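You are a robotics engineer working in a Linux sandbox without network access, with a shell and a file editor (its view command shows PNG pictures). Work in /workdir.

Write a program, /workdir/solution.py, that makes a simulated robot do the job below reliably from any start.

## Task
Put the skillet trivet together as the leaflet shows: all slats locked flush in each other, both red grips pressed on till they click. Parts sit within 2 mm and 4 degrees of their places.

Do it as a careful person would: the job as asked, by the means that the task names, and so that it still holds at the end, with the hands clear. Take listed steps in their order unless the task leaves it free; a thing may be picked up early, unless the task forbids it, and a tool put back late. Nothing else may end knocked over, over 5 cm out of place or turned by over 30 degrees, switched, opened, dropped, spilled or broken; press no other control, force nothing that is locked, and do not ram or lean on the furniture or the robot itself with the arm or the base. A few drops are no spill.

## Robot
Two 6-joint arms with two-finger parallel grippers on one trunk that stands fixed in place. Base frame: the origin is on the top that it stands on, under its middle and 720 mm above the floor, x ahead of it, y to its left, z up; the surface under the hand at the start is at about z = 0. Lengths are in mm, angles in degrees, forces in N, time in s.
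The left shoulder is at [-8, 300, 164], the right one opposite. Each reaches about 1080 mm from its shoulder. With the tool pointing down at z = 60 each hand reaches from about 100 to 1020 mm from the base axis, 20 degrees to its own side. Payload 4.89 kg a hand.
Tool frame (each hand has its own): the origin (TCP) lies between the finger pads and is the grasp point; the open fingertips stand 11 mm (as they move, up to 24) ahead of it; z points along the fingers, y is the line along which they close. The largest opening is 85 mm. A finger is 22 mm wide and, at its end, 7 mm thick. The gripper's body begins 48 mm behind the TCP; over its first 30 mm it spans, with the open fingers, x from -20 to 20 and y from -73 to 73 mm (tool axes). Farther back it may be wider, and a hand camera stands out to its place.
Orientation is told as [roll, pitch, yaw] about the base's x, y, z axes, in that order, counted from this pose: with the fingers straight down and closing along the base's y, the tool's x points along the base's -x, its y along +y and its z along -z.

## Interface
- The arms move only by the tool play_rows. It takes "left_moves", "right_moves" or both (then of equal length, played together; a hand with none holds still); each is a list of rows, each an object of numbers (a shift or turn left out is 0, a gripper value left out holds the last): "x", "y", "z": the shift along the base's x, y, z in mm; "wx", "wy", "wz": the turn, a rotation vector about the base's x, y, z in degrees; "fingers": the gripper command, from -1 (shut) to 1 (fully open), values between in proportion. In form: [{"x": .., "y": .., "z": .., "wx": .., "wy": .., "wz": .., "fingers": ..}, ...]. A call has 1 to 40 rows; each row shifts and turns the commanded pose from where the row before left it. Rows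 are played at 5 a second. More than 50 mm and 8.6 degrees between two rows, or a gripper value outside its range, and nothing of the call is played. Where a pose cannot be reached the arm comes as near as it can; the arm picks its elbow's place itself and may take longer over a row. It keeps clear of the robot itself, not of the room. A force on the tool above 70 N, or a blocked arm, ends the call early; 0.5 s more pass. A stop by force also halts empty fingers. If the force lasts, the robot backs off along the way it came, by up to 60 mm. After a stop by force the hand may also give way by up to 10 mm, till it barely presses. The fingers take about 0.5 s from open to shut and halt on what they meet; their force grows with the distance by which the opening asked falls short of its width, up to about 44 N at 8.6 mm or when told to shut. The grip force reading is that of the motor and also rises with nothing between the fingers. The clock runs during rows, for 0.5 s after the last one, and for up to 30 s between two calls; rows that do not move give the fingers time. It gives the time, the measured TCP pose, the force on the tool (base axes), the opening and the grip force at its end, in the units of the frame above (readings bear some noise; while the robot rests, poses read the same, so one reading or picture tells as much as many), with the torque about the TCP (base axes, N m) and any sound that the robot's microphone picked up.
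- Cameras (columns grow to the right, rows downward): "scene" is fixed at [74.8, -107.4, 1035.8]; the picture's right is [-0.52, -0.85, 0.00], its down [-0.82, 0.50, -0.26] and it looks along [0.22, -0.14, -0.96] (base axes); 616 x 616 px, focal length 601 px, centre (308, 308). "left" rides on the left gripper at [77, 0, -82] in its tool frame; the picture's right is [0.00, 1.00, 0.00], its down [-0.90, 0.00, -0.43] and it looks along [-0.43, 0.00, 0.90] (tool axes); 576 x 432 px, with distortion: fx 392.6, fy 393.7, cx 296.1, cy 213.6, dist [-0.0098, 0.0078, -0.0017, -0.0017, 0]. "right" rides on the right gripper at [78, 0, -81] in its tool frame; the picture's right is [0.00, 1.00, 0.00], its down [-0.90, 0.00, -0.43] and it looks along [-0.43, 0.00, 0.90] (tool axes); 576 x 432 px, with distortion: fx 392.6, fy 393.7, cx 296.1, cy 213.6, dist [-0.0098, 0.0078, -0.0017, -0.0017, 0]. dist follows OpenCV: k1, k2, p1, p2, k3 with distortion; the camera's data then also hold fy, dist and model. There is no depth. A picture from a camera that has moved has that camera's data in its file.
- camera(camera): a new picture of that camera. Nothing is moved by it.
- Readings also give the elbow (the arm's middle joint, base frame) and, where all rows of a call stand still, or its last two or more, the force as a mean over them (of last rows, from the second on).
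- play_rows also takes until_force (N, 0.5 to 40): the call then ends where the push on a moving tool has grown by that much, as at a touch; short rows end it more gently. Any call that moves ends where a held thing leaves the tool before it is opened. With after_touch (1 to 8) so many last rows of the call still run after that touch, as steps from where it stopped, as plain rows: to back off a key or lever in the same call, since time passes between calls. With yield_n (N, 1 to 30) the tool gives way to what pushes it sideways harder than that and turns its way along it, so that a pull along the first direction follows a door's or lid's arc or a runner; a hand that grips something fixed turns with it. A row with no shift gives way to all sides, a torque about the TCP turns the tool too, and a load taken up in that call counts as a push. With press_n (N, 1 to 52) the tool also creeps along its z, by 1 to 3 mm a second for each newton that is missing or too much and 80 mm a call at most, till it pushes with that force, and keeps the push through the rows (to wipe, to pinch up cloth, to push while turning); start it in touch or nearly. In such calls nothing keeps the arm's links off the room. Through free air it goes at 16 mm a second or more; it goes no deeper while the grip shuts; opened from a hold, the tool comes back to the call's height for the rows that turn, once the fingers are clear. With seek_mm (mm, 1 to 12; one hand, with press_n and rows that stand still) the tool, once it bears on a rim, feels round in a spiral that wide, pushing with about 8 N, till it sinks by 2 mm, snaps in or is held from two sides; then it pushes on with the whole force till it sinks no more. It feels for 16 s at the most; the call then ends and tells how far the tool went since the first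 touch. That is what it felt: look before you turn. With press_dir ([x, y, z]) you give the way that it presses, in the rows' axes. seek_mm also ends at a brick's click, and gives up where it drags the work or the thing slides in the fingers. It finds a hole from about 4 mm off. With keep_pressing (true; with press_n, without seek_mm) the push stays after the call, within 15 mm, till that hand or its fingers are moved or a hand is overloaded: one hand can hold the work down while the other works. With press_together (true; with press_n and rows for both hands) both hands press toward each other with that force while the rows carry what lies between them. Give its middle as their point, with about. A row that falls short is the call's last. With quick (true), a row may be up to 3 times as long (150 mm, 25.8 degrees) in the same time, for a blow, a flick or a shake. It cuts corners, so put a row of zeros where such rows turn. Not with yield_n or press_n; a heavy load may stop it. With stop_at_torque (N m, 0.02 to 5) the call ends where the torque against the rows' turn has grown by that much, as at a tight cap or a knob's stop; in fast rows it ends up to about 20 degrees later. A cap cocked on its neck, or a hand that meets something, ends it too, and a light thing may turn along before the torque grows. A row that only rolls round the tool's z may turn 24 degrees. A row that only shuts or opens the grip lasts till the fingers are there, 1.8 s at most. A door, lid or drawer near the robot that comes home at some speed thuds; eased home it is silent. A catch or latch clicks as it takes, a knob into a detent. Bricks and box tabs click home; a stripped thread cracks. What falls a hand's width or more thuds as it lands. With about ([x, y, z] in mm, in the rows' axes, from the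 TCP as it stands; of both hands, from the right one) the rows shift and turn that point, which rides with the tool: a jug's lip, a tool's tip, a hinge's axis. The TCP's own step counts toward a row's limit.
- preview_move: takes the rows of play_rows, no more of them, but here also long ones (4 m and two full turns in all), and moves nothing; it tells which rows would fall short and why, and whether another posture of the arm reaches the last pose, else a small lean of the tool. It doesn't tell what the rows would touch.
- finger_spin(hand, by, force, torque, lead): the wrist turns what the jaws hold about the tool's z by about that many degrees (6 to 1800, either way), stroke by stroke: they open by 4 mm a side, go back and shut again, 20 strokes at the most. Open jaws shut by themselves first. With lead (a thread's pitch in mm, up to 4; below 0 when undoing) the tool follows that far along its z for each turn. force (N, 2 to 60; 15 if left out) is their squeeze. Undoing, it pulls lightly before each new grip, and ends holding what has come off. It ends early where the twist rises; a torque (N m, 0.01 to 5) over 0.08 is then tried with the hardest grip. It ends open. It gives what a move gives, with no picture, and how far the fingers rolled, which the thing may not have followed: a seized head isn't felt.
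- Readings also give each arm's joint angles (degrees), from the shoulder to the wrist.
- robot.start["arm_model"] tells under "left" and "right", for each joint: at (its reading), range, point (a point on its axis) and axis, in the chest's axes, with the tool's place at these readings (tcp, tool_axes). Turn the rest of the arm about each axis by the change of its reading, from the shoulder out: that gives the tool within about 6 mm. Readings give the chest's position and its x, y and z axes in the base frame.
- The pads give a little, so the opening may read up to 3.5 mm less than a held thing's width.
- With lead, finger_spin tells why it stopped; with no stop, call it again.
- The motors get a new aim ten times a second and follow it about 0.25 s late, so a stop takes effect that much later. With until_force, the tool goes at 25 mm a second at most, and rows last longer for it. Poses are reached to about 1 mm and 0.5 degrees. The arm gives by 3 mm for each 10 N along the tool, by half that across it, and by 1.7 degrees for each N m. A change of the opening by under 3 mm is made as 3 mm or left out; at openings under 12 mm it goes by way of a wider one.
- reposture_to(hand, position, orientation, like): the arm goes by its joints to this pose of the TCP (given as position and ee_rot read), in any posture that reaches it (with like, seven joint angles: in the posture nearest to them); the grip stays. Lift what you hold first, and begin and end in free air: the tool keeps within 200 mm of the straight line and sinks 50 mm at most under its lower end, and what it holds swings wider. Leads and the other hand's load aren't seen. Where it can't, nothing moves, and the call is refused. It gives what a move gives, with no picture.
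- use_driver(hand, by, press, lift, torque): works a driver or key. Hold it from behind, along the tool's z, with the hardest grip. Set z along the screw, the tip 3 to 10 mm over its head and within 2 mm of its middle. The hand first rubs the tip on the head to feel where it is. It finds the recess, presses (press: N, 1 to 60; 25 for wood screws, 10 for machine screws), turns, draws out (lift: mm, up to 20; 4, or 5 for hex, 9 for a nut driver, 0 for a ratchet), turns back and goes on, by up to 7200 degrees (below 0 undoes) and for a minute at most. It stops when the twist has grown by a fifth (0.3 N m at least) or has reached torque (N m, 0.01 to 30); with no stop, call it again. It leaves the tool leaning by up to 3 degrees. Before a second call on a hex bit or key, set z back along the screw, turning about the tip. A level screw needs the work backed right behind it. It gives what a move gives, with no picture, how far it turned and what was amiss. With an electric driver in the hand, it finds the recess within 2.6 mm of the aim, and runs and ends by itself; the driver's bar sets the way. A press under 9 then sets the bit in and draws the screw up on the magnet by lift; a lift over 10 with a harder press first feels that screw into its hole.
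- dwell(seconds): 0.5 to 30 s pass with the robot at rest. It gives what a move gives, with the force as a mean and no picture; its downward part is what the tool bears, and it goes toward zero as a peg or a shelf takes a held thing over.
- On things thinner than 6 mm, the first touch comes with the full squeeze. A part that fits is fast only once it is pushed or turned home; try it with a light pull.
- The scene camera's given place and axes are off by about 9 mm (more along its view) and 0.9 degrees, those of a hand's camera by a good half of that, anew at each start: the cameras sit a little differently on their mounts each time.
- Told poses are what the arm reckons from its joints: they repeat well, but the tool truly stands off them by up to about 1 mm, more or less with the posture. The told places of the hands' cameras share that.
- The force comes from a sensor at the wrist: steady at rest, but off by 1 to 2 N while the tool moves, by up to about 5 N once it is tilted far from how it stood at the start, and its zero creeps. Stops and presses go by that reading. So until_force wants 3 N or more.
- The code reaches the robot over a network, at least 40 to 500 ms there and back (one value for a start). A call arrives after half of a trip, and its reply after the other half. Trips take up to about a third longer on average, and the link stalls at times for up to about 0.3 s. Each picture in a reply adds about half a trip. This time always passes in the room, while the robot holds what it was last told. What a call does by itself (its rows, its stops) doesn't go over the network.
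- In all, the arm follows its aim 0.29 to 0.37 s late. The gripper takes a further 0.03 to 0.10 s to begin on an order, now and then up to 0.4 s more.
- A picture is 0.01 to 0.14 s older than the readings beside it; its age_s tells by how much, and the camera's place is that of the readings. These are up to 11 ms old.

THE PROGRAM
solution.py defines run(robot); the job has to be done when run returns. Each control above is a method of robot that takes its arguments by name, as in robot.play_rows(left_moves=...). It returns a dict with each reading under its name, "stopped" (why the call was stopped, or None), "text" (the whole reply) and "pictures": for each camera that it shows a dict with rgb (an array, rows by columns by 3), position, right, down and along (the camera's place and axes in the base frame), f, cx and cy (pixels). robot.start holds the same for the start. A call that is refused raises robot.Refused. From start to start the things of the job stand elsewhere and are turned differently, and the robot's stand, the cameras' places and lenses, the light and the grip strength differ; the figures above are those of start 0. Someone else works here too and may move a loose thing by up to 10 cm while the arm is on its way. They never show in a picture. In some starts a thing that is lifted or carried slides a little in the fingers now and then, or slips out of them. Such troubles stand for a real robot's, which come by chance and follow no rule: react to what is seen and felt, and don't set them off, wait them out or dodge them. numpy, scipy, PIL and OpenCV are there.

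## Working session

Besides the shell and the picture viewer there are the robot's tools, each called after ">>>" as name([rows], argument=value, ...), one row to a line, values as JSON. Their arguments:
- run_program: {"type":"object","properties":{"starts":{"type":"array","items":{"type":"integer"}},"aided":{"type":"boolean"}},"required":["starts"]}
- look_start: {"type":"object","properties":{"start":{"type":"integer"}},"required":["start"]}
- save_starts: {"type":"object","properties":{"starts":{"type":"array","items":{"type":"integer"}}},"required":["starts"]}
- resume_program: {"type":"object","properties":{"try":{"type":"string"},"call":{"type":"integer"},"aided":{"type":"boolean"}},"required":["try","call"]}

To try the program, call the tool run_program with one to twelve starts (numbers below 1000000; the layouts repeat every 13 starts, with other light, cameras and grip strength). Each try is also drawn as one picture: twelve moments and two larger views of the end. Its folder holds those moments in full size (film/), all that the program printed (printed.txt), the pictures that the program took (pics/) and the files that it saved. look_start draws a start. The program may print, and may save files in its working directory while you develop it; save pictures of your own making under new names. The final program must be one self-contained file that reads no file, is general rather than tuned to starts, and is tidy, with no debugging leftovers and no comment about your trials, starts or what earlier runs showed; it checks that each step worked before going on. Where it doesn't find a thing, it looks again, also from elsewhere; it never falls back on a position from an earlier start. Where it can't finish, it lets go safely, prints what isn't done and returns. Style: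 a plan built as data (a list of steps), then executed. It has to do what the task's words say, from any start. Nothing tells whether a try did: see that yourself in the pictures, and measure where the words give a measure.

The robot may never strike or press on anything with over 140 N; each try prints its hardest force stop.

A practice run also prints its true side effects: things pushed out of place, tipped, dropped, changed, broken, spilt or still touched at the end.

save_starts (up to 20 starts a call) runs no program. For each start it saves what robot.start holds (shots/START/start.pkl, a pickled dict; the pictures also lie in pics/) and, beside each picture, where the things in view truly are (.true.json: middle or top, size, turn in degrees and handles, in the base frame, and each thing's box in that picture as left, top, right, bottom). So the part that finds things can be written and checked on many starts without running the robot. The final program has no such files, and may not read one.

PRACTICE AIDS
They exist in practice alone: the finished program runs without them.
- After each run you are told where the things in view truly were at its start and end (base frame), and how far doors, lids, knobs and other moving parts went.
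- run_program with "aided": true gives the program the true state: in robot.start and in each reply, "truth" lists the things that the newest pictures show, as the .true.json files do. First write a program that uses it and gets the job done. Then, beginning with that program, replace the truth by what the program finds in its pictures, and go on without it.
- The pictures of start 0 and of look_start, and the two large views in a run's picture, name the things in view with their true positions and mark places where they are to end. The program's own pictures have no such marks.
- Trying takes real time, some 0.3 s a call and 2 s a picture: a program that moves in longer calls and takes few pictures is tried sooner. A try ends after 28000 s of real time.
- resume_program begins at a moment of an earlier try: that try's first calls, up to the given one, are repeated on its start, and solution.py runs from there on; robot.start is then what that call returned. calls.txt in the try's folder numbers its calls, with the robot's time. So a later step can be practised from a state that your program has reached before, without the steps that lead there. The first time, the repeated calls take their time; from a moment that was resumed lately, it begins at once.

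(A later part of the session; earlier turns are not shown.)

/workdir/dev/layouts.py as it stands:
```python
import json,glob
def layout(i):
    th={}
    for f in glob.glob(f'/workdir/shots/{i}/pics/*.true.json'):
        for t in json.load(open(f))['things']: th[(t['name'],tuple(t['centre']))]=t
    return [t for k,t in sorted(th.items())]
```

```bash
cd /workdir; cat dev/src/85_handling.py dev/src/99_run.py
```

```text
# ---------------------------------------------------------------- choosing an arm and a hold

CARRY_HEIGHT = CLUTTER + 16.0       # of a carried part's underside
FITTING_DEPTH = {"pale": 13.0, "dark": 13.0, "red": 12.0}    # how far down a part the fingers may go to seat it
FLIPS = np.array([np.eye(4), turn("z", 180)])
QUARTER = turn("x", 90)             # from a part's frame to its frame once it is rolled back by a quarter turn
PASSING_PLAY = 30                   # by so much the fingers that take a part over are opened wider than it is
PASSING_WAY = 80.0                  # from so far back they come


def hold_on(part, offset, lean, depth, gap):
    """The tool's pose in the part's frame, with the lowest corner of the fingertips that far under its top."""
    pose, tip = turn("y", lean) @ FINGERS_DOWN, finger_reach(gap)
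    lowest = place(pose, np.array([[-11, 0, tip], [11, 0, tip]]))[:, 2].min()
    return shift(offset - place(pose, (tip - 4) * UP)[0], 0, part.half[2] - depth - lowest) @ pose


def touch_on(part, offset, lean):
    """The tool's pose in the part's frame, with the shut fingertips resting on its top at offset."""
    pose = turn("y", lean) @ FINGERS_DOWN
    return shift(*((offset, 0, part.half[2]) - place(pose, np.array([-11 * np.sign(lean), 0, finger_reach(0)])))) @ pose


def lowest_tip(tool, gap):
    return place(tool, finger_boxes(gap)[0])[:, 2].min()


def lifted(tools, part):
    """The tool poses that carry the part, given those that hold it where it is."""
    return shift(z=CARRY_HEIGHT - part.corners()[:, 2].min()) @ tools


def tipped(part, degrees):
    """The pose, in its own frame, of the part tipped over one of its lower edges."""
    angle = np.radians(abs(degrees))
    return shift(z=part.half[2] * (np.cos(angle) - 1) + part.half[1] * np.sin(angle)) @ turn("x", degrees)


@dataclass
class Handling:
    """One way to take a part and to put it somewhere."""
    cost: float
    arm: Arm
    part: Thing
    grasp: np.ndarray       # the tool's pose in the part's frame
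    tip: np.ndarray         # how the shutting fingers tip the part, where they have to come aslant
    opening: int
    target: Thing = None
    put: np.ndarray = None  # the tool's pose with the part at target

    def take(self, pose):
        """The tool pose that takes the part, if that lies at pose."""
        return pose @ self.tip @ self.grasp


class Chooser:
    """Weighs the ways in which the arms could move a part."""

    def __init__(self, arms, planner, scene):
        self.arms, self.planner, self.scene = arms, planner, scene
        self.random = np.random.default_rng(2)
        self.used = []      # tool poses at which a part was to be taken; if it still lies there, another may do better

    @staticmethod
    def holds(arm, part, fitting):
        """Holds, with the angles by which they tip the part, and their costs.

        For fitting, the camera has to show the part's end.
        """
        half = part.half[0]
        if fitting:
            offsets = [x for x in np.arange(-2, 3) * (20 if part.kind == GRIP else PITCH) if abs(x) < half - 5]
            choices = product(offsets, (0, 10, -10, 20, -20), [0])
        else:
            choices = product(np.linspace(14 - half, half - 14, 7), (0, 15, -15, 30, -30, 42, -42), (0, 22, -22))
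        offsets, leans, tips = np.array(list(choices)).T
        depths = np.where(tips, 12, FITTING_DEPTH[part.kind.colour] if fitting else 2 * part.half[2] - 4.5)
        holds = np.array([hold_on(part, *choice, 2 * part.half[1]) for choice in zip(offsets, leans, depths)])
        end = np.array([-half, 0, part.half[2]])
        cameras = holds @ arm.mount
        sight = place_each(inverse(cameras), end[None])[:, 0]
        costs = (0.3 * np.abs(leans) + 0.6 * np.abs(tips) + 0.04 * np.abs(offsets)
                 + 0.08 * np.abs(cameras[:, 0, 3] - end[0]) + 15 * (offsets + half < 45))
        keep = (np.abs(sight[:, 1]) < 0.49 * sight[:, 2]) & (offsets + half > 30) | (not fitting)
        return holds[keep], tips[keep], costs[keep]

    def tightness(self, arm, tools, part, gap):
        """What it costs to be near the limits, or near the other arm's shoulder, at these poses and over them."""
        top = min(part.corners()[:, 2].max(), CLUTTER)
        margin = np.min([self.planner.clearance(arm, poses, gap, dip_under=top)
                         for poses in (tools, lifted(tools, part))], axis=0)
        body = place_each(tools, hand_spheres(gap)[-4:, :3]) - self.planner.other(arm).shoulder
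        crowding = np.maximum(290 - norm(body[..., :2]).min(1), 0)
        return np.where(margin > 0, 0.4 * np.maximum(18 - margin, 0) + 0.1 * crowding, np.inf)

    def finger_room(self, tools, part, gap):
        """The gap between the shutting fingers and the things beside the part to be taken."""
        corners = np.concatenate(finger_boxes(gap)[:4] + finger_boxes(2 * part.half[1])[:2])
        points = place_each(tools, np.r_[corners, corners * (0, 1, 1)])
        others = [solid for thing in self.scene.things if thing is not part for solid in thing.solids()]
        return np.min([np.full(len(tools), 10.0)] + [other.distance(points).min(1) for other in others
                                                    if other.distance(part.top()).min() < 70], axis=0)

    def takes(self, part, fitting):
        """All ways to take the part, the best first."""
        ways = []
        width = round(2 * part.half[1])
        for arm in self.arms:
            holds, tips, costs = self.holds(arm, part, fitting)
            grasps = (FLIPS[:, None] @ holds).reshape(-1, 4, 4)
            tips = np.tile([tipped(part, degrees) for degrees in tips], (2, 1, 1))
            tools = part.pose @ tips @ grasps
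            wide, narrow = (self.finger_room(tools, part, width + play) for play in (14, 9))
            tight = (wide < 3) & (tips[:, 2, 2] > 0.99)
            room = np.where(tight, narrow, wide)
            costs = (np.tile(costs, 2) + self.tightness(arm, tools, part, width + 14) + 4 * tight
                     + 0.1 * effort(arm, arm.tool, tools)[0] + np.where(room > 0.5, 3 * np.maximum(4 - room, 0), np.inf))
            for used in self.used:
                costs += 20 * ((norm((tools - used)[:, :3, 3]) < 12) & (norm((tools - used)[:, :3, 0]) < 0.12))
            ways += [Handling(costs[k], arm, part, grasps[k], tips[k], width + (9 if tight[k] else 14))
                     for k in np.flatnonzero(np.isfinite(costs))]
        return sorted(ways, key=lambda way: way.cost)

    def onward(self, takes, target):
        """Those of the takes with which the part can be put at target, the best first."""
        ways = []
        for arm in self.arms:
            own = [way for way in takes if way.arm is arm]
            if not own:
                continue
            starts = np.array([way.take(way.part.pose) for way in own])
            puts = target.pose @ FLIPS[:, None] @ np.array([way.grasp for way in own])
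            costs = np.array([self.tightness(arm, tools, target, own[0].opening)
                              + 0.15 * np.diag(effort(arm, starts, tools)) for tools in puts])
            ways += [replace(own[k], cost=own[k].cost + costs[flip, k], target=target, put=puts[flip, k])
                     for k, flip in enumerate(costs.argmin(0)) if np.isfinite(costs[flip, k])]
        return sorted(ways, key=lambda way: way.cost)

    def fittings(self, part, target):
        return self.onward(self.takes(part, fitting=True), target)

    @staticmethod
    def varied(ways, count):
        """The best few ways for each arm and part, each with another hold."""
        groups = {}
        for way in ways:
            group = groups.setdefault((way.arm, way.part), [])
            if len(group) < count and not any(np.allclose(way.take(np.eye(4)), other.take(np.eye(4))) for other in group):
                group.append(way)
        return sorted(sum(groups.values(), []), key=lambda way: way.cost)

    def puts(self, arm, target):
        """The tool poses that would put the held part at target, the best first."""
        tools = target.pose @ FLIPS @ inverse(arm.load.pose)
        costs = self.tightness(arm, tools, target, arm.gap + 14) + 0.15 * effort(arm, arm.tool, tools)[0]
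        return [tools[k] for k in costs.argsort() if np.isfinite(costs[k])]

    def presses(self, part):
        """Arms, each with a tool pose that sets its shut fingertips on the seated part, the best first."""
        offsets, leans = np.array(list(product(np.arange(-2, 3) * (7 if part.kind == GRIP else PITCH),
                                               (0, 12, -12, 24, -24)))).T
        touches = np.array([touch_on(part, *choice) for choice in zip(offsets, leans)])
        tools = (part.pose @ FLIPS[:, None] @ touches).reshape(-1, 4, 4)
        choices = []
        for arm in self.arms:
            costs = (np.tile(0.4 * np.abs(leans) + 30 * np.abs(offsets) / part.half[0], 2)
                     + self.tightness(arm, tools, part, 0) + effort(arm, arm.tool, tools)[0])
            choices += [(costs[k], arm, tools[k]) for k in costs.argsort()[:4] if np.isfinite(costs[k])]
        return [choice[1:] for choice in sorted(choices, key=lambda choice: choice[0])]

    @staticmethod
    def patch(spot):
        """Points on the table that have to be free for a part to be set down there and taken again."""
        along = np.linspace(-12 - spot.half[0], spot.half[0] + 12, 25)
        return place(spot.pose, np.array(list(product(along, np.linspace(-30, 30, 7), [-spot.half[2]]))))

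    def is_free(self, spot, part=None):
        """Whether nothing but that part is known to lie near the spot."""
        points = self.patch(spot)
        return (self.scene.room.bare(points)
                and self.scene.plate.distance(points).min() > (6 if self.scene.plate_known else 90)
                and all(other.distance(points).min() > 6 for other in self.scene.parts if other is not part))

    def free_spots(self, part, near):
        """The part at places on the bare table that leave room for the fingers, the nearest first."""
        middles = self.scene.plate.middle[:2] + self.random.uniform(-WORK_RADIUS, WORK_RADIUS, (4000, 2))
        spots = (part.at(level_pose(x, y, part.half[2], self.random.uniform(-180, 180)))
                 for x, y in middles[norm(middles - near[:2]).argsort()])
        return (spot for spot in spots if self.is_free(spot, part))

    def staging(self, part, target):
        """Ways to move the part to a spot from which it can be fitted at target, the best first."""
        takes = self.takes(part, fitting=False)
        takes = [way for arm in self.arms for way in [way for way in takes if way.arm is arm][:12]]
        ways, spots = [], 0
        for spot in islice(self.free_spots(part, (part.middle + 2 * target.middle) / 3), 150 * bool(takes)):
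            there = self.onward(takes, spot)
            then = there and self.fittings(spot, target)
            if then:
                ways += [replace(way, cost=way.cost + 2 * then[0].cost - 0.5 * min(len(then), 10)) for way in there]
                spots += 1
            if spots == 10:
                break
        return sorted(ways, key=lambda way: way.cost)

    @staticmethod
    def counter_holds(part, grasp):
        """Holds on the part turned by a quarter that keep clear of a hand at grasp, and their costs, the best first."""
        turned = Thing(part.kind, np.eye(4), part.roll - 90)
        offsets, leans = np.array(list(product(np.linspace(12 - part.half[0], part.half[0] - 12, 9), (0, 25, -25)))).T
        holds = np.array([hold_on(turned, *choice, min(2 * turned.half[2] - 3, 16), 2 * turned.half[1])
                          for choice in zip(offsets, leans)])
        holds = (FLIPS[:, None] @ holds).reshape(-1, 4, 4)
        giving, taking = hand_spheres(2 * part.half[1] + 14), hand_spheres(2 * turned.half[1] + PASSING_PLAY)
        between = place_each(QUARTER @ holds, taking[:, :3])[:, :, None] - place(grasp, giving[:, :3])
        gaps = (norm(between) - taking[:, 3:] - giving[:, 3]).min((1, 2))
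        costs = np.tile(0.3 * np.abs(leans) + 0.05 * np.abs(offsets - grasp[0, 3]), 2) + 0.6 * np.maximum(35 - gaps, 0)
        order = [k for k in costs.argsort() if gaps[k] > 4]
        return holds[order], costs[order]

    def passes(self, part):
        """Ways to take the part so that the other hand can take it over, the best first."""
        ways = [(way, self.counter_holds(part, way.grasp)[1]) for way in self.takes(part, fitting=False)[:400]]
        return sorted((replace(way, cost=way.cost + costs[0]) for way, costs in ways if len(costs)),
                      key=lambda way: way.cost)

    def meetings(self, giver, taker):
        """Tool poses of the giver and the taker at which the held part can pass aslant between them, the best first."""
        grasp = inverse(giver.load.pose)
        holds, hold_costs = self.counter_holds(giver.load, grasp)
        places = np.array([level_pose(x, y, 80, yaw)
                           for x, y, yaw in product(range(200, 651, 75), range(-375, 376, 75), range(0, 360, 20))])
        givings = places @ turn("x", -45) @ grasp
        margins = self.planner.clearance(giver, givings, giver.gap, giver.load)
        costs = 0.2 * effort(giver, giver.tool, givings)[0] + 15 * (self.scene.plate.distance(places[:, :3, 3]) < 110)
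        choices = []
        for hold, hold_cost in zip(holds[:4], hold_costs):
            takings = places @ turn("x", 45) @ hold
            margin = np.min([margins] + [self.planner.clearance(taker, takings @ shift(z=-back), taker.gap)
                                         for back in (0, PASSING_WAY)], axis=0)
            choices += [(hold_cost + costs[k] + max(12 - margin[k], 0), givings[k], takings[k])
                        for k in np.flatnonzero(margin > 0)]
        for _, giving, taking in sorted(choices, key=lambda choice: choice[0]):
            rival = giver.spheres(giving[None], MOVING_LINKS)
            if (self.planner.apart(taker, (taking @ shift(z=-PASSING_WAY))[None], *rival)[0] > -6
                    and taker.links(taking).clearance(rival[0][None], rival[1])[0] > ARM_MARGIN):
                yield giving, taking
# ---------------------------------------------------------------- the plan

@dataclass
class Step:
    name: str
    action: object
    arguments: tuple = ()
    tries: int = 3


def make_plan(job):
    return [Step("find the plate", job.survey.find_plate),
            *(Step(f"look at the room on the {arm.hand}", job.survey.look_aside, (arm,)) for arm in job.arms),
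            *(Step(f"calibrate the {arm.hand} camera", job.survey.calibrate, (arm,)) for arm in job.arms),
            Step("look behind the plate", job.survey.look_past_plate),
            Step("find the parts", job.survey.find_parts),
            *(Step(f"seat part {number}, a {slot.kind.name}", job.seat, (slot,), 9)
              for number, slot in enumerate(SLOTS, 1)),
            Step("look the trivet over", job.look_over)]


def attempt(job, step, refused):
    """Does the step, beginning again after any trouble, and tells whether it worked."""
    for tried in range(step.tries):
        try:
            if tried:
                job.handler.recover()
            step.action(*step.arguments)
            return True
        except (Trouble, refused) as trouble:
            print(f"{step.name}: {trouble}")
    return False


def run(robot):
    job = Job(robot)
    plan = make_plan(job)
    for done, step in enumerate(plan):
        if not attempt(job, step, robot.Refused):
            attempt(job, Step("let go and take the hands away", job.handler.recover), robot.Refused)
            print("Not done:", "; ".join(left.name for left in plan[done:]))
            return
    print("The trivet is put together.")
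```

```bash
cd /workdir; cat dev/src/88_handler.py dev/src/90_job.py
```

```text
# ---------------------------------------------------------------- moving loose parts

class Handler:
    """Takes parts up, carries them and sets them down."""

    def __init__(self, arms, planner, scene, survey):
        self.arms, self.planner, self.scene, self.survey = arms, planner, scene, survey
        self.chooser = Chooser(arms, planner, scene)

    def look(self, arm):
        view = self.scene.develop(self.scene.shoot(arm))
        return view, self.scene.watch(view, arm.held(view.tool))

    def approach(self, ways, higher=0.0):
        """Brings an open hand over a part in the first of these ways that has a free route; returns that or None."""
        ways = self.chooser.varied(ways, 4)
        for way, later in [(way, [way.put]) for way in ways if way.target] + [(way, []) for way in ways]:
            way.arm.grip(way.opening)
            take = way.take(way.part.pose)
            if self.planner.travel(way.arm, shift(z=higher) @ lifted(take, way.part), then=[take, *later]):
                self.chooser.used.append(take)
                return way
        return None

    def grasp(self, way, part, deeper=0.0):
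        """Takes the part from under the hand, and feels from its width whether it lay on its side."""
        arm, take = way.arm, way.take(part.pose)
        if arm.lower(take[2, 3] - deeper, force=8, step=5) > 3 + 2 * deeper:
            raise Trouble(f"the fingers met something beside the {part.kind.name}")
        arm.grip(0)
        as_upright, on_side = np.abs(arm.gap - np.array(part.kind.size[1:]))
        if min(as_upright, on_side) > 2.5:
            raise Trouble(f"the fingers didn't get hold of the {part.kind.name}")
        roll = ON_SIDE if on_side < as_upright else UPRIGHT if part.roll == ON_SIDE else part.roll
        off = (inverse(take) @ arm.tool)[:3, 3] * (1, 0, 1)
        arm.load = Thing(part.kind, shift(*-off) @ inverse(way.grasp), roll)
        self.scene.regain(part)
        arm.rise(lifted(take, part)[2, 3])

    def pick(self, ways):
        """Takes a part up by sight in the first of these ways that has a free route; returns that or None."""
        way = self.approach(ways)
        if way is None:
            return None
        arm = way.arm
        view, fits = self.look(arm)
        if way.part not in fits:
            self.scene.lose(way.part)
            raise Trouble(f"the {way.part.kind.name} isn't where it lay")
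        part = way.part.at(levelled(way.part.at(self.scene.seen(view, way.part))))
        if part.kind == GRIP and shows_holes(view, fits[way.part].thing):
            part.roll = UPSIDE_DOWN
        arm.settle(lifted(way.take(part.pose), part))
        self.scene.lose(way.part)
        self.grasp(way, part)
        return way

    def carry(self, arm, target):
        """Brings the held part over target, and tells whether that could be done."""
        return any(self.planner.travel(arm, lifted(put, target), then=[put]) for put in self.chooser.puts(arm, target))

    @staticmethod
    def put_at(arm, pose):
        """The tool pose, near the present one, that would put the held part at pose."""
        tools = pose @ FLIPS @ inverse(arm.load.pose)
        return max(tools, key=lambda tool: tool[:3, 1] @ arm.tool[:3, 1])

    def let_go(self, arm):
        """Counts the arm's part as lost, till it is seen or put on the map again."""
        part, = arm.held(arm.tool)
        arm.load = None
        self.scene.lose(part)
        return part

    def release(self, arm, play):
        part = self.let_go(arm)
        arm.grip(2 * part.half[1] + play)
        arm.rise(arm.tool[2, 3] + CARRY_HEIGHT + 2 - lowest_tip(arm.tool, arm.gap))
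        return part

    def looks_free(self, arm, spot):
        """Whether a picture from over the spot shows nothing in the way there."""
        view, _ = self.look(arm)
        view.paint(view.clear, arm.held(view.tool)[0].corners(9), 0)
        points = self.chooser.patch(spot)
        warm = view.shows(points) & (sample(view.warmth, view.project(points)) > 0.33)
        return self.chooser.is_free(spot) and warm.sum() < 3

    def set_down(self, arm, spots=(), known=True):
        """Puts the held part on the first of these spots, or else on the nearest, that is free and in reach.

        Unless it is known how the part will lie, it is left to be looked for.
        """
        part, = arm.held(arm.tool)
        tried, spot = [], part.at(levelled(part))
        for other in chain(spots, islice(self.chooser.free_spots(part, part.middle), 150)):
            if len(tried) < 5 and all(norm(other.middle - earlier.middle) > 70 for earlier in tried) and self.carry(arm, other):
                tried.append(spot := other)
                if self.looks_free(arm, spot):
                    break
        short = arm.lower(self.put_at(arm, spot.pose)[2, 3] - (1.5 if known else 7), force=12)
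        part = self.release(arm, 14)
        if known and short < 6:
            self.scene.add(part.at(levelled(part)), (3, 3, 2))

    def stage(self, part, target):
        """Moves the part to a spot from which it can be fitted at target, and tells whether there was a way."""
        ways = self.chooser.staging(part, target)
        way = self.pick(ways)
        if way is not None:
            spots = dict.fromkeys(other.target for other in [way] + ways)
            self.set_down(way.arm, spots if way.arm.load.roll == part.roll else ())
        return way is not None

    def clear_away(self, part):
        """Moves the part to a free spot, and tells whether there was a way."""
        way = self.pick(self.chooser.takes(part, fitting=False))
        if way is not None:
            self.set_down(way.arm, (spot for spot in islice(self.chooser.free_spots(way.arm.load, part.middle), 150)
                                    if norm(spot.middle - part.middle) > 60))
        return way is not None

    def hand_over(self, giver):
        """Passes the held part aslant to the other hand, which turns it by a quarter; returns that arm."""
        taker, turned = self.planner.other(giver), Thing(giver.load.kind, np.eye(4), (giver.load.roll - 90) % 360)
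        opening = 2 * turned.half[1] + PASSING_PLAY
        taker.grip(opening)
        for giving, taking in islice(self.chooser.meetings(giver, taker), 0, 30, 6):
            ready = taking @ shift(z=-PASSING_WAY)
            if self.planner.travel(giver, giving) and self.planner.thread(taker, ready) and taker.reaches(taking):
                break
        else:
            raise Trouble("the hands can't meet")
        try:
            taker.settle(ready)
            taker.feel((taking - taker.tool)[:3, 3], force=8, step=4)
            taker.grip(0)
            if abs(taker.gap - 2 * turned.half[1]) > 2.5:
                raise Trouble(f"the {taker.hand} hand didn't get hold of the {turned.kind.name}")
        except Trouble:
            taker.grip(opening)
            taker.move(ready, CARRYING)
            raise
        pose = inverse(taker.tool) @ giver.tool @ giver.load.pose @ QUARTER
        pose[1, 3] = 0
        giver.load, taker.load = None, turned.at(pose)
        giver.grip(giver.gap + 14)
        giver.move(giver.tool @ shift(z=-PASSING_WAY), 15)
        return taker

    def turn_over(self, part):
        """Rolls a part that has toppled back by a quarter turn, and tells whether there was a way."""
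        way = self.pick(self.chooser.passes(part))
        if way is not None:
            arm = self.hand_over(way.arm) if way.arm.load.roll != UPRIGHT else way.arm
            self.set_down(arm, known=part.kind == GRIP)
        return way is not None

    def rescue(self, stray):
        """Moves a part that lies aslant, on the plate or hard by another one to a free spot."""
        way = self.approach(self.chooser.takes(stray, fitting=False), higher=45)
        if way is not None:
            way.arm.settle(shift(z=45) @ lifted(way.take(stray.pose), stray))
            self.grasp(way, stray, deeper=3)
            self.set_down(way.arm, known=False)
        elif not any(self.clear_away(part) for part in list(self.scene.parts) if part.distance(stray.top()).min() < 25):
            raise Trouble(f"the fingers can't get at the fallen {stray.kind.name}")

    def gather(self):
        """Finds each part that has gone astray, and sees that it lies flat and free on the table."""
        for _ in range(8):
            if not self.scene.lost:
                return
            lost = self.scene.lost[0]

            def found():
                return lost not in self.scene.lost

            if not self.survey.search_near(lost.middle, found):
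                stray = find_stray(self.survey, lost)
                if stray is not None:
                    self.rescue(stray)
                elif not self.survey.search_all(found):
                    self.scene.lost.remove(lost)

    def recover(self):
        """Gets both hands empty, out of any contact and clear of each other."""
        for arm in self.arms:
            if arm.dropped:
                self.let_go(arm)
            if arm.load is None and arm.gap > 3 and lowest_tip(arm.tool, arm.gap) < CARRY_HEIGHT:
                arm.grip(arm.gap + 6)
            lowest = min([lowest_tip(arm.tool, arm.gap)] + [part.corners()[:, 2].min() for part in arm.held(arm.tool)])
            arm.rise(arm.tool[2, 3] - lowest + CARRY_HEIGHT + (40 if arm.load is None else 15))
        for arm in self.arms:
            if arm.load is not None:
                self.set_down(arm, known=arm.load.kind == GRIP)
        self.planner.part_arms()
# ---------------------------------------------------------------- putting the trivet together

NUDGE = (1.5, 1.5, 0.7)     # by how much fitting a part may shift the plate
FLUSH = 2.0                 # a seated part's top is felt within this of its height
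DOWNWARD = [0.0, 0.0, -1.0]


class Job:
    """The robot's skills for this job. Each raises Trouble where it didn't work, and can then be begun again."""

    def __init__(self, robot):
        self.readings = dict(robot.start, snapped=False)
        self.arms = [Arm(robot, hand, self.readings) for hand in HANDS]
        room = Room(self.arms)
        self.planner, self.scene = Planner(self.arms, room), Scene(self.arms, room)
        self.survey = Survey(self.arms, self.planner, self.scene)
        self.handler = Handler(self.arms, self.planner, self.scene, self.survey)
        self.chooser, self.plate = self.handler.chooser, self.scene.plate

    def need(self, name, last_place, found):
        """Looks for a thing unless it is found already."""
        if not (found() or self.survey.search_near(last_place, found) or self.survey.search_all(found)):
            raise Trouble(f"no {name} is to be seen")

    def need_plate(self):
        self.need("plate", self.plate.middle, lambda: self.scene.plate_known)

    def fetch(self, slot):
        """Gets a part for the slot into a hand that can fit it, by way of a free spot if need be."""
        for tried in range(6):
            self.handler.gather()
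            self.need_plate()
            self.need(slot.kind.name, self.plate.middle, lambda: self.scene.loose(slot.kind))
            target, parts = self.plate.seated(slot), self.scene.loose(slot.kind)
            upright = [part for part in parts if part.roll == UPRIGHT]
            way = self.handler.pick(sorted((way for part in upright for way in self.chooser.fittings(part, target)),
                                           key=lambda way: way.cost))
            if way is not None and way.arm.load.roll == UPRIGHT:
                return way.arm
            if way is not None:
                self.handler.set_down(way.arm, known=slot.kind == GRIP)
            elif not (any(self.handler.stage(part, target) for part in upright)
                      or any(self.handler.turn_over(part) for part in parts if part not in upright)
                      or tried % 2 and any(self.handler.clear_away(part) for part in parts)):
                self.survey.look_round(parts[0].middle)
        raise Trouble(f"no arm can bring a {slot.kind.name} to its place")

    def aim(self, arm, slot):
        """Lines the held part up over its slot by sight, and returns the tool pose that seats it."""
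        seen_from_afar = False
        for _ in range(5):
            if not self.handler.carry(arm, self.plate.seated(slot)):
                raise Trouble("the slot is out of this arm's reach")
            view = self.scene.develop(self.scene.shoot(arm))
            if self.scene.watch_plate(view, arm.held(view.tool)) or seen_from_afar and self.scene.plate_known:
                target = Thing(slot.kind, self.scene.seen(view, self.plate) @ slot_pose(slot))
                put = self.handler.put_at(arm, target.pose)
                error = step_between(arm.tool, lifted(put, target))
                if norm(error[:3]) < 5 and norm(error[3:]) < 3:
                    arm.settle(lifted(put, target))
                    return put
            else:
                view = self.survey.inspect([arm], place(self.plate.pose, rim_edges().points[::6]), (150, 200))
                seen_from_afar = self.scene.watch_plate(view, arm.held(view.tool)) is not None
                if not seen_from_afar:
                    self.scene.lose(self.plate)
                    raise Trouble("the plate isn't where it lay")
        raise Trouble(f"the {slot.kind.name} doesn't line up with its slot")

    def insert(self, arm, slot):
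        """Lowers the held part into its slot as far as the fingers can follow, and lets go."""
        put = self.aim(arm, slot)
        depth = put[2, 3] + (CLUTTER + 1 - lowest_tip(put, arm.gap) if slot.kind.colour == "dark" else -1.5)
        self.readings["snapped"] = False
        short = arm.lower(depth, force=12)
        self.scene.tracker.put(self.plate, NUDGE)
        if short > (6.5 if slot.kind == GRIP else 5.0):
            raise Trouble(f"the {slot.kind.name} didn't go into its slot")
        self.handler.release(arm, 10)

    def press(self, slot):
        """Presses the part home with shut fingers; returns the arm that did if it is felt to be flush, else None."""
        part = self.plate.seated(slot)
        for arm, touch in self.chooser.presses(part):
            arm.grip(0)
            if self.planner.travel(arm, shift(z=19) @ touch, then=[touch]):
                break
        else:
            raise Trouble(f"no hand can get to the {slot.kind.name}")
        for force in (20, 40) if slot.kind == GRIP else (15,):
            arm.lower(touch[2, 3] - 20, force, step=2)
            if self.readings["snapped"]:
                break
        if slot.kind == GRIP and not self.readings["snapped"]:
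            arm.play([STILL] * 15, press_n=52, press_dir=DOWNWARD)
        for steps in (3, 6):
            if slot.kind.colour == "dark" and 6 < arm.tool[2, 3] - touch[2, 3] < 14:
                strokes = np.outer([1.5] * steps + [-1.5] * 2 * steps + [1.5] * steps, part.pose[:3, 0])
                arm.play(list(map(as_row, strokes)), press_n=6, press_dir=DOWNWARD)
                arm.lower(touch[2, 3] - 20, 10, step=2)
        proud = arm.tool[2, 3] - touch[2, 3]
        arm.rise(touch[2, 3] + max(proud, 0) + 30)
        self.scene.tracker.put(self.plate, NUDGE)
        return arm if -2 * FLUSH < proud < FLUSH else None

    def doubtful(self, slots, arms):
        """Those of the slots that no picture shows with the part in its place."""
        for _ in range(3):
            if slots:
                parts = [self.plate.seated(slot) for slot in slots]
                rim = place(self.plate.pose, rim_edges().points[::6])
                view = self.survey.inspect(arms, np.concatenate([rim] + [part.top() for part in parts]), (180, 230))
                if self.plate in self.scene.watch(view, [part for part, slot in zip(parts, slots)
                                                         if slot not in self.plate.filled]):
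                    slots = [slot for slot in slots if not self.scene.shows_seated(view, slot)]
        return slots

    def seat(self, slot):
        """Gets a part into the slot and makes sure that it is home."""
        self.need_plate()
        target = self.plate.seated(slot)
        left_there = any(part.kind == slot.kind and norm(part.middle - target.middle) < 45 for part in self.scene.lost)
        seen = left_there and not self.doubtful([slot], self.arms)
        if not seen:
            self.insert(self.fetch(slot), slot)
        arm = self.press(slot)
        heard, self.readings["snapped"] = self.readings["snapped"] and slot.kind == GRIP, False
        if arm is None or not (seen or heard) and self.doubtful([slot], [arm]):
            self.handler.gather()
            raise Trouble(f"the {slot.kind.name} isn't flush in its slot")
        self.scene.fill(slot)

    def look_over(self):
        """Makes sure that the upper parts are all in their places, and takes the hands away."""
        self.need_plate()
        slots = self.doubtful([slot for slot in SLOTS if slot.kind.colour != "pale"], self.arms)
        self.planner.part_arms()
        if slots:
            raise Trouble("not seen in place: " + ", ".join(slot.kind.name for slot in slots))
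```

```bash
cd /workdir; cat dev/src/log.py 2>/dev/null || ls dev dev/src; cat dev/build.py; cat dev/off.py
```

```text
dev:
base.py
build.py
crop.py
e1.py
e2.py
e3.py
e4.py
e5.py
ed.py
geo1.py
hm.py
inject.py
kin.py
layouts.py
lg.sh
log.py
mock.py
mocks.sh
mont.py
off.py
ortho_scene.py
reach.py
src
why.py
x.npy
x_survey.py

dev/src:
10_head.py
20_poses.py
30_shapes.py
40_body.py
50_view.py
60_fit.py
65_find.py
70_track.py
72_room.py
74_arm.py
76_planner.py
80_scene.py
82_survey.py
84_strays.py
85_handling.py
88_handler.py
90_job.py
99_run.py
"""build.py [dev-file ...]: concatenates dev/src (+ dev files) into solution.py"""
import sys,glob
def source(extra=()):
    return '\n\n'.join(open(f).read().rstrip('\n')+'\n' for f in sorted(glob.glob('/workdir/dev/src/*.py'))+list(extra))
if __name__=='__main__':
    open('/workdir/solution.py','w').write(source(['/workdir/dev/'+a for a in sys.argv[1:]]))
# offline helpers: exec this
import sys,glob,pickle,time,json
for _f in sorted(glob.glob('/workdir/dev/src/*.py')): exec(compile(open(_f).read(),_f,'exec'))
np.set_printoptions(precision=2,suppress=True,linewidth=170)
SH={'left':np.array([60,420,164.]),'right':np.array([60,-420,164.])}
def tool_of(last,h): return shift(*last[h+'_position'])@turn('xyz',last[h+'_ee_rot'])@FINGERS_DOWN
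def shot(run,n):
    d=pickle.load(open(glob.glob((run if run[0]=='/' else f'/workdir/runs/{run}*')+f'/shot{n:03d}.pkl')[0],'rb')); d['picture']['rgb']=cv2.imdecode(d['picture']['rgb'],-1)
    s=Shot.__new__(Shot); s.__dict__.update(d)
    s.things=[Thing(KN[k],p,r,[SLOTS[i] for i in f]) for k,p,r,f in d['things']]
    s.load=d['load'] and Thing(KN[d['load'][0]],d['load'][1],d['load'][2]); return s
def sview(s,corr=None,margin=6):
    v=View(s,s.correction if corr is None else corr,margin); v.develop(s.tint); return v
def mkview(pic,h,last,delta=np.zeros(6),tint=None,margin=5):
    rd=dict(last); arms=[Arm.__new__(Arm) for _ in range(2)]
    for a,k in zip(arms,(h,'left' if h=='right' else 'right')): a.hand=k; a.readings=rd; a.shoulder=SH[k]; a.load=None
    arms[0].mount=inverse(arms[0].tool)@camera_pose(pic)
    v=View(Shot(*arms,pic),delta,margin); v.develop(tint); return v
def heightmap(height,outline,things=()):
    im=cv2.applyColorMap((height/270*255).astype('u1'),cv2.COLORMAP_JET); im=cv2.resize(im,None,fx=3,fy=3,interpolation=cv2.INTER_NEAREST)
    px=lambda p:(((p[:,:2]-ROOM_LOW[:2])/CELL+.5)*3)[:,::-1].round().astype('i4')
    cv2.polylines(im,[px(outline)],True,(255,255,255))
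    for t in things: cv2.polylines(im,[cv2.convexHull(px(t.corners()))],True,(0,255,0) if t.kind.colour=='pale' else (255,255,0))
    return np.ascontiguousarray(im[::-1,::-1])
KN={k.name:k for k in PART_KINDS}; KN['plate']=PLATE; KN['trivet grip']=GRIP; KN['trivet plate']=PLATE
def tthing(t):
    k=KN[t['name']]; c=t['centre']
    return Thing(k,level_pose(c[0],c[1],4 if k==PLATE else c[2],t['yaw']+(90 if k==GRIP else 0)))
def tthings(T): return [tthing(t) for t in T if t['name'] in KN]
def draw(v,things=(),sc=1,mask=True,gamma=.7,col=(0,255,0)):
    im=((v.rgb[...,::-1]/255.)**gamma*255).astype('u1'); im=cv2.resize(im,None,fx=sc,fy=sc,interpolation=cv2.INTER_CUBIC)
    if mask:
        cs,_=cv2.findContours((v.clear<.5).astype('u1'),cv2.RETR_LIST,cv2.CHAIN_APPROX_NONE); cv2.drawContours(im,[(c*sc).astype('i4') for c in cs],-1,(255,0,255))
    for t in things:
        p=Probe(v,t,[]); 
        if not len(p.pixels): continue
        o,f=p.residuals(1.5)
        for q,ok in zip((p.pixels+.5)*sc-.5,f&(abs(o)<1.2+.4*p.scale+1.5*p.slack)): cv2.circle(im,(int(round(q[0])),int(round(q[1]))),0 if sc==1 else 1,col if ok else (0,0,255),-1)
    return im
def mont(ims,cols,out='/tmp/a.png'):
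    ims=list(ims)
    while len(ims)%cols: ims.append(np.zeros_like(ims[0]))
    cv2.imwrite(out,np.vstack([np.hstack(ims[i:i+cols]) for i in range(0,len(ims),cols)]))
def oldlog(run):
    for e in pickle.load(open(f'/workdir/runs/{run}/log.pkl','rb')):
        if e[1]!='scene': yield e[0],e[1],e[2]['pictures'][e[1]],e[3],e[2].get('truth',[])
exec(open('/workdir/dev/layouts.py').read())
def allpics():
    for i in range(13):
        s=pickle.load(open(f'/workdir/shots/{i}/start.pkl','rb'))
        for h in('left','right'): yield f's{i}{h[0]}',h,s['pictures'][h],s,tthings(layout(i))
    for r in (0,2,3,5,9,11):
        for k,(n,h,pic,last,T) in enumerate(oldlog(f'007_start{r}')): yield f'r{r}.{k}{h[0]}',h,pic,last,tthings(T)

def loadjob(path):
    S=pickle.load(open(glob.glob(path)[0],'rb'))
    class R: start=S['readings']
    j=Job(R); room=j.scene.room; room.height=S['height']; room.widen(S['outline']); room.measure()
    for a,m in zip(j.arms,S['mounts']): a.mount=m
    for k,p,r,f in S['things']:
        if k=='plate': j.plate.pose=p; j.plate.filled[:]=[SLOTS[i] for i in f]; j.scene.tracker.put(j.plate)
        else: j.scene.add(Thing(KN[k],p,r))
    return j
def terms(planner,*a,**k):
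    import inspect,textwrap
    src=open('/workdir/dev/src/76_planner.py').read(); src=textwrap.dedent(src[src.index('    def clearance'):src.index('    @staticmethod\n    def apart')]).replace('np.min([','np.array([').replace('], axis=0)','])')
    g=dict(globals()); exec(src,g); return g['clearance'](planner,*a,**k).T
TERMS='slack floor trunk cam-forearm foot wrist-trunk otherbase otherbase2 head headwrist wall wall2'.split()
```

```bash
cd /workdir; grep -n -E "STEP|PRINT|CHECK|PRESS" runs/013_start0/log.txt | cut -c1-190 | tail -42
```

```text
223:[145|247] PRESS right False
228:[148|251] CHECK 2 True 1.00 0.88 ends 2,0 [ 0.07 -0.07  0.01  0.01 -0.05  0.05]
229:[148|251] STEP seat part 4, a long pale slat
257:[171|292] PRESS right False
262:[174|294] CHECK 3 True 1.00 0.89 ends 2,0 [-0.16 -0.01  0.02  0.01 -0.02 -0.16]
263:[174|294] STEP seat part 5, a short pale slat
293:[199|340] PRESS right False
300:[204|349] CHECK 4 True 1.00 0.99 ends 2,0 [ 0.18 -0.27  0.05 -0.02 -0.01  0.01]
301:[204|349] STEP seat part 6, a short pale slat
359:[247|424] PRESS left False
366:[252|428] CHECK 5 True 1.00 0.89 ends 2,0 [-0.17 -0.04 -0.04  0.   -0.02 -0.15]
367:[252|428] STEP seat part 7, a long dark slat
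396:[276|473] PRESS left False
401:[279|476] CHECK 6 True 1.00 0.87 ends 2,0 [-0.53 -0.14 -0.16  0.   -0.14 -0.05]
402:[279|476] STEP seat part 8, a long dark slat
432:[304|518] PRESS left False
439:[309|524] CHECK 7 True 1.00 0.86 ends 2,0 [-0.   -0.32 -0.18  0.    0.05 -0.1 ]
440:[309|524] STEP seat part 9, a long dark slat
469:[333|564] PRESS right False
474:[336|569] CHECK 8 True 0.91 0.80 ends 2,0 [-0.07 -0.   -0.15 -0.   -0.01 -0.29]
475:[336|569] STEP seat part 10, a long dark slat
513:[368|625] PRESS left False
520:[373|631] CHECK 9 True 1.00 0.80 ends 2,0 [ 0.12  0.   -0.18 -0.01  0.02 -0.04]
521:[373|631] STEP seat part 11, a short dark slat
552:[398|670] PRESS left False
557:[401|675] CHECK 10 True 1.00 0.85 ends 2,0 [-0.62  0.01 -0.1  -0.01  0.02 -0.09]
558:[401|675] STEP seat part 12, a short dark slat
593:[431|727] PRESS None False
639:[466|785] PRINT seat part 12, a short dark slat: the short dark slat isn't flush in its slot
679:[500|838] PRESS None False
704:[520|870] PRINT seat part 12, a short dark slat: the fingers can't get at the fallen short dark slat
714:[527|881] CHECK 11 True 1.00 0.80 ends 2,0 [ 0.53  0.96  0.11 -0.06 -0.01  0.  ]
724:[537|902] PRESS None False
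838:[613|1040] PRINT seat part 12, a short dark slat: the short dark slat isn't flush in its slot
961:[701|1184] PRINT seat part 12, a short dark slat: no short dark slat is to be seen
1073:[781|1319] PRINT seat part 12, a short dark slat: no short dark slat is to be seen
1186:[865|1480] PRINT seat part 12, a short dark slat: no short dark slat is to be seen
1301:[950|1628] PRINT seat part 12, a short dark slat: no short dark slat is to be seen
1405:[1026|1763] PRINT seat part 12, a short dark slat: no short dark slat is to be seen
1524:[1116|1909] PRINT seat part 12, a short dark slat: no short dark slat is to be seen
1525:[1116|1909] STEP let go and take the hands away
1531:[1120|1914] PRINT Not done: seat part 12, a short dark slat; seat part 13, a red grip; seat part 14, a red grip; look the trivet over
```

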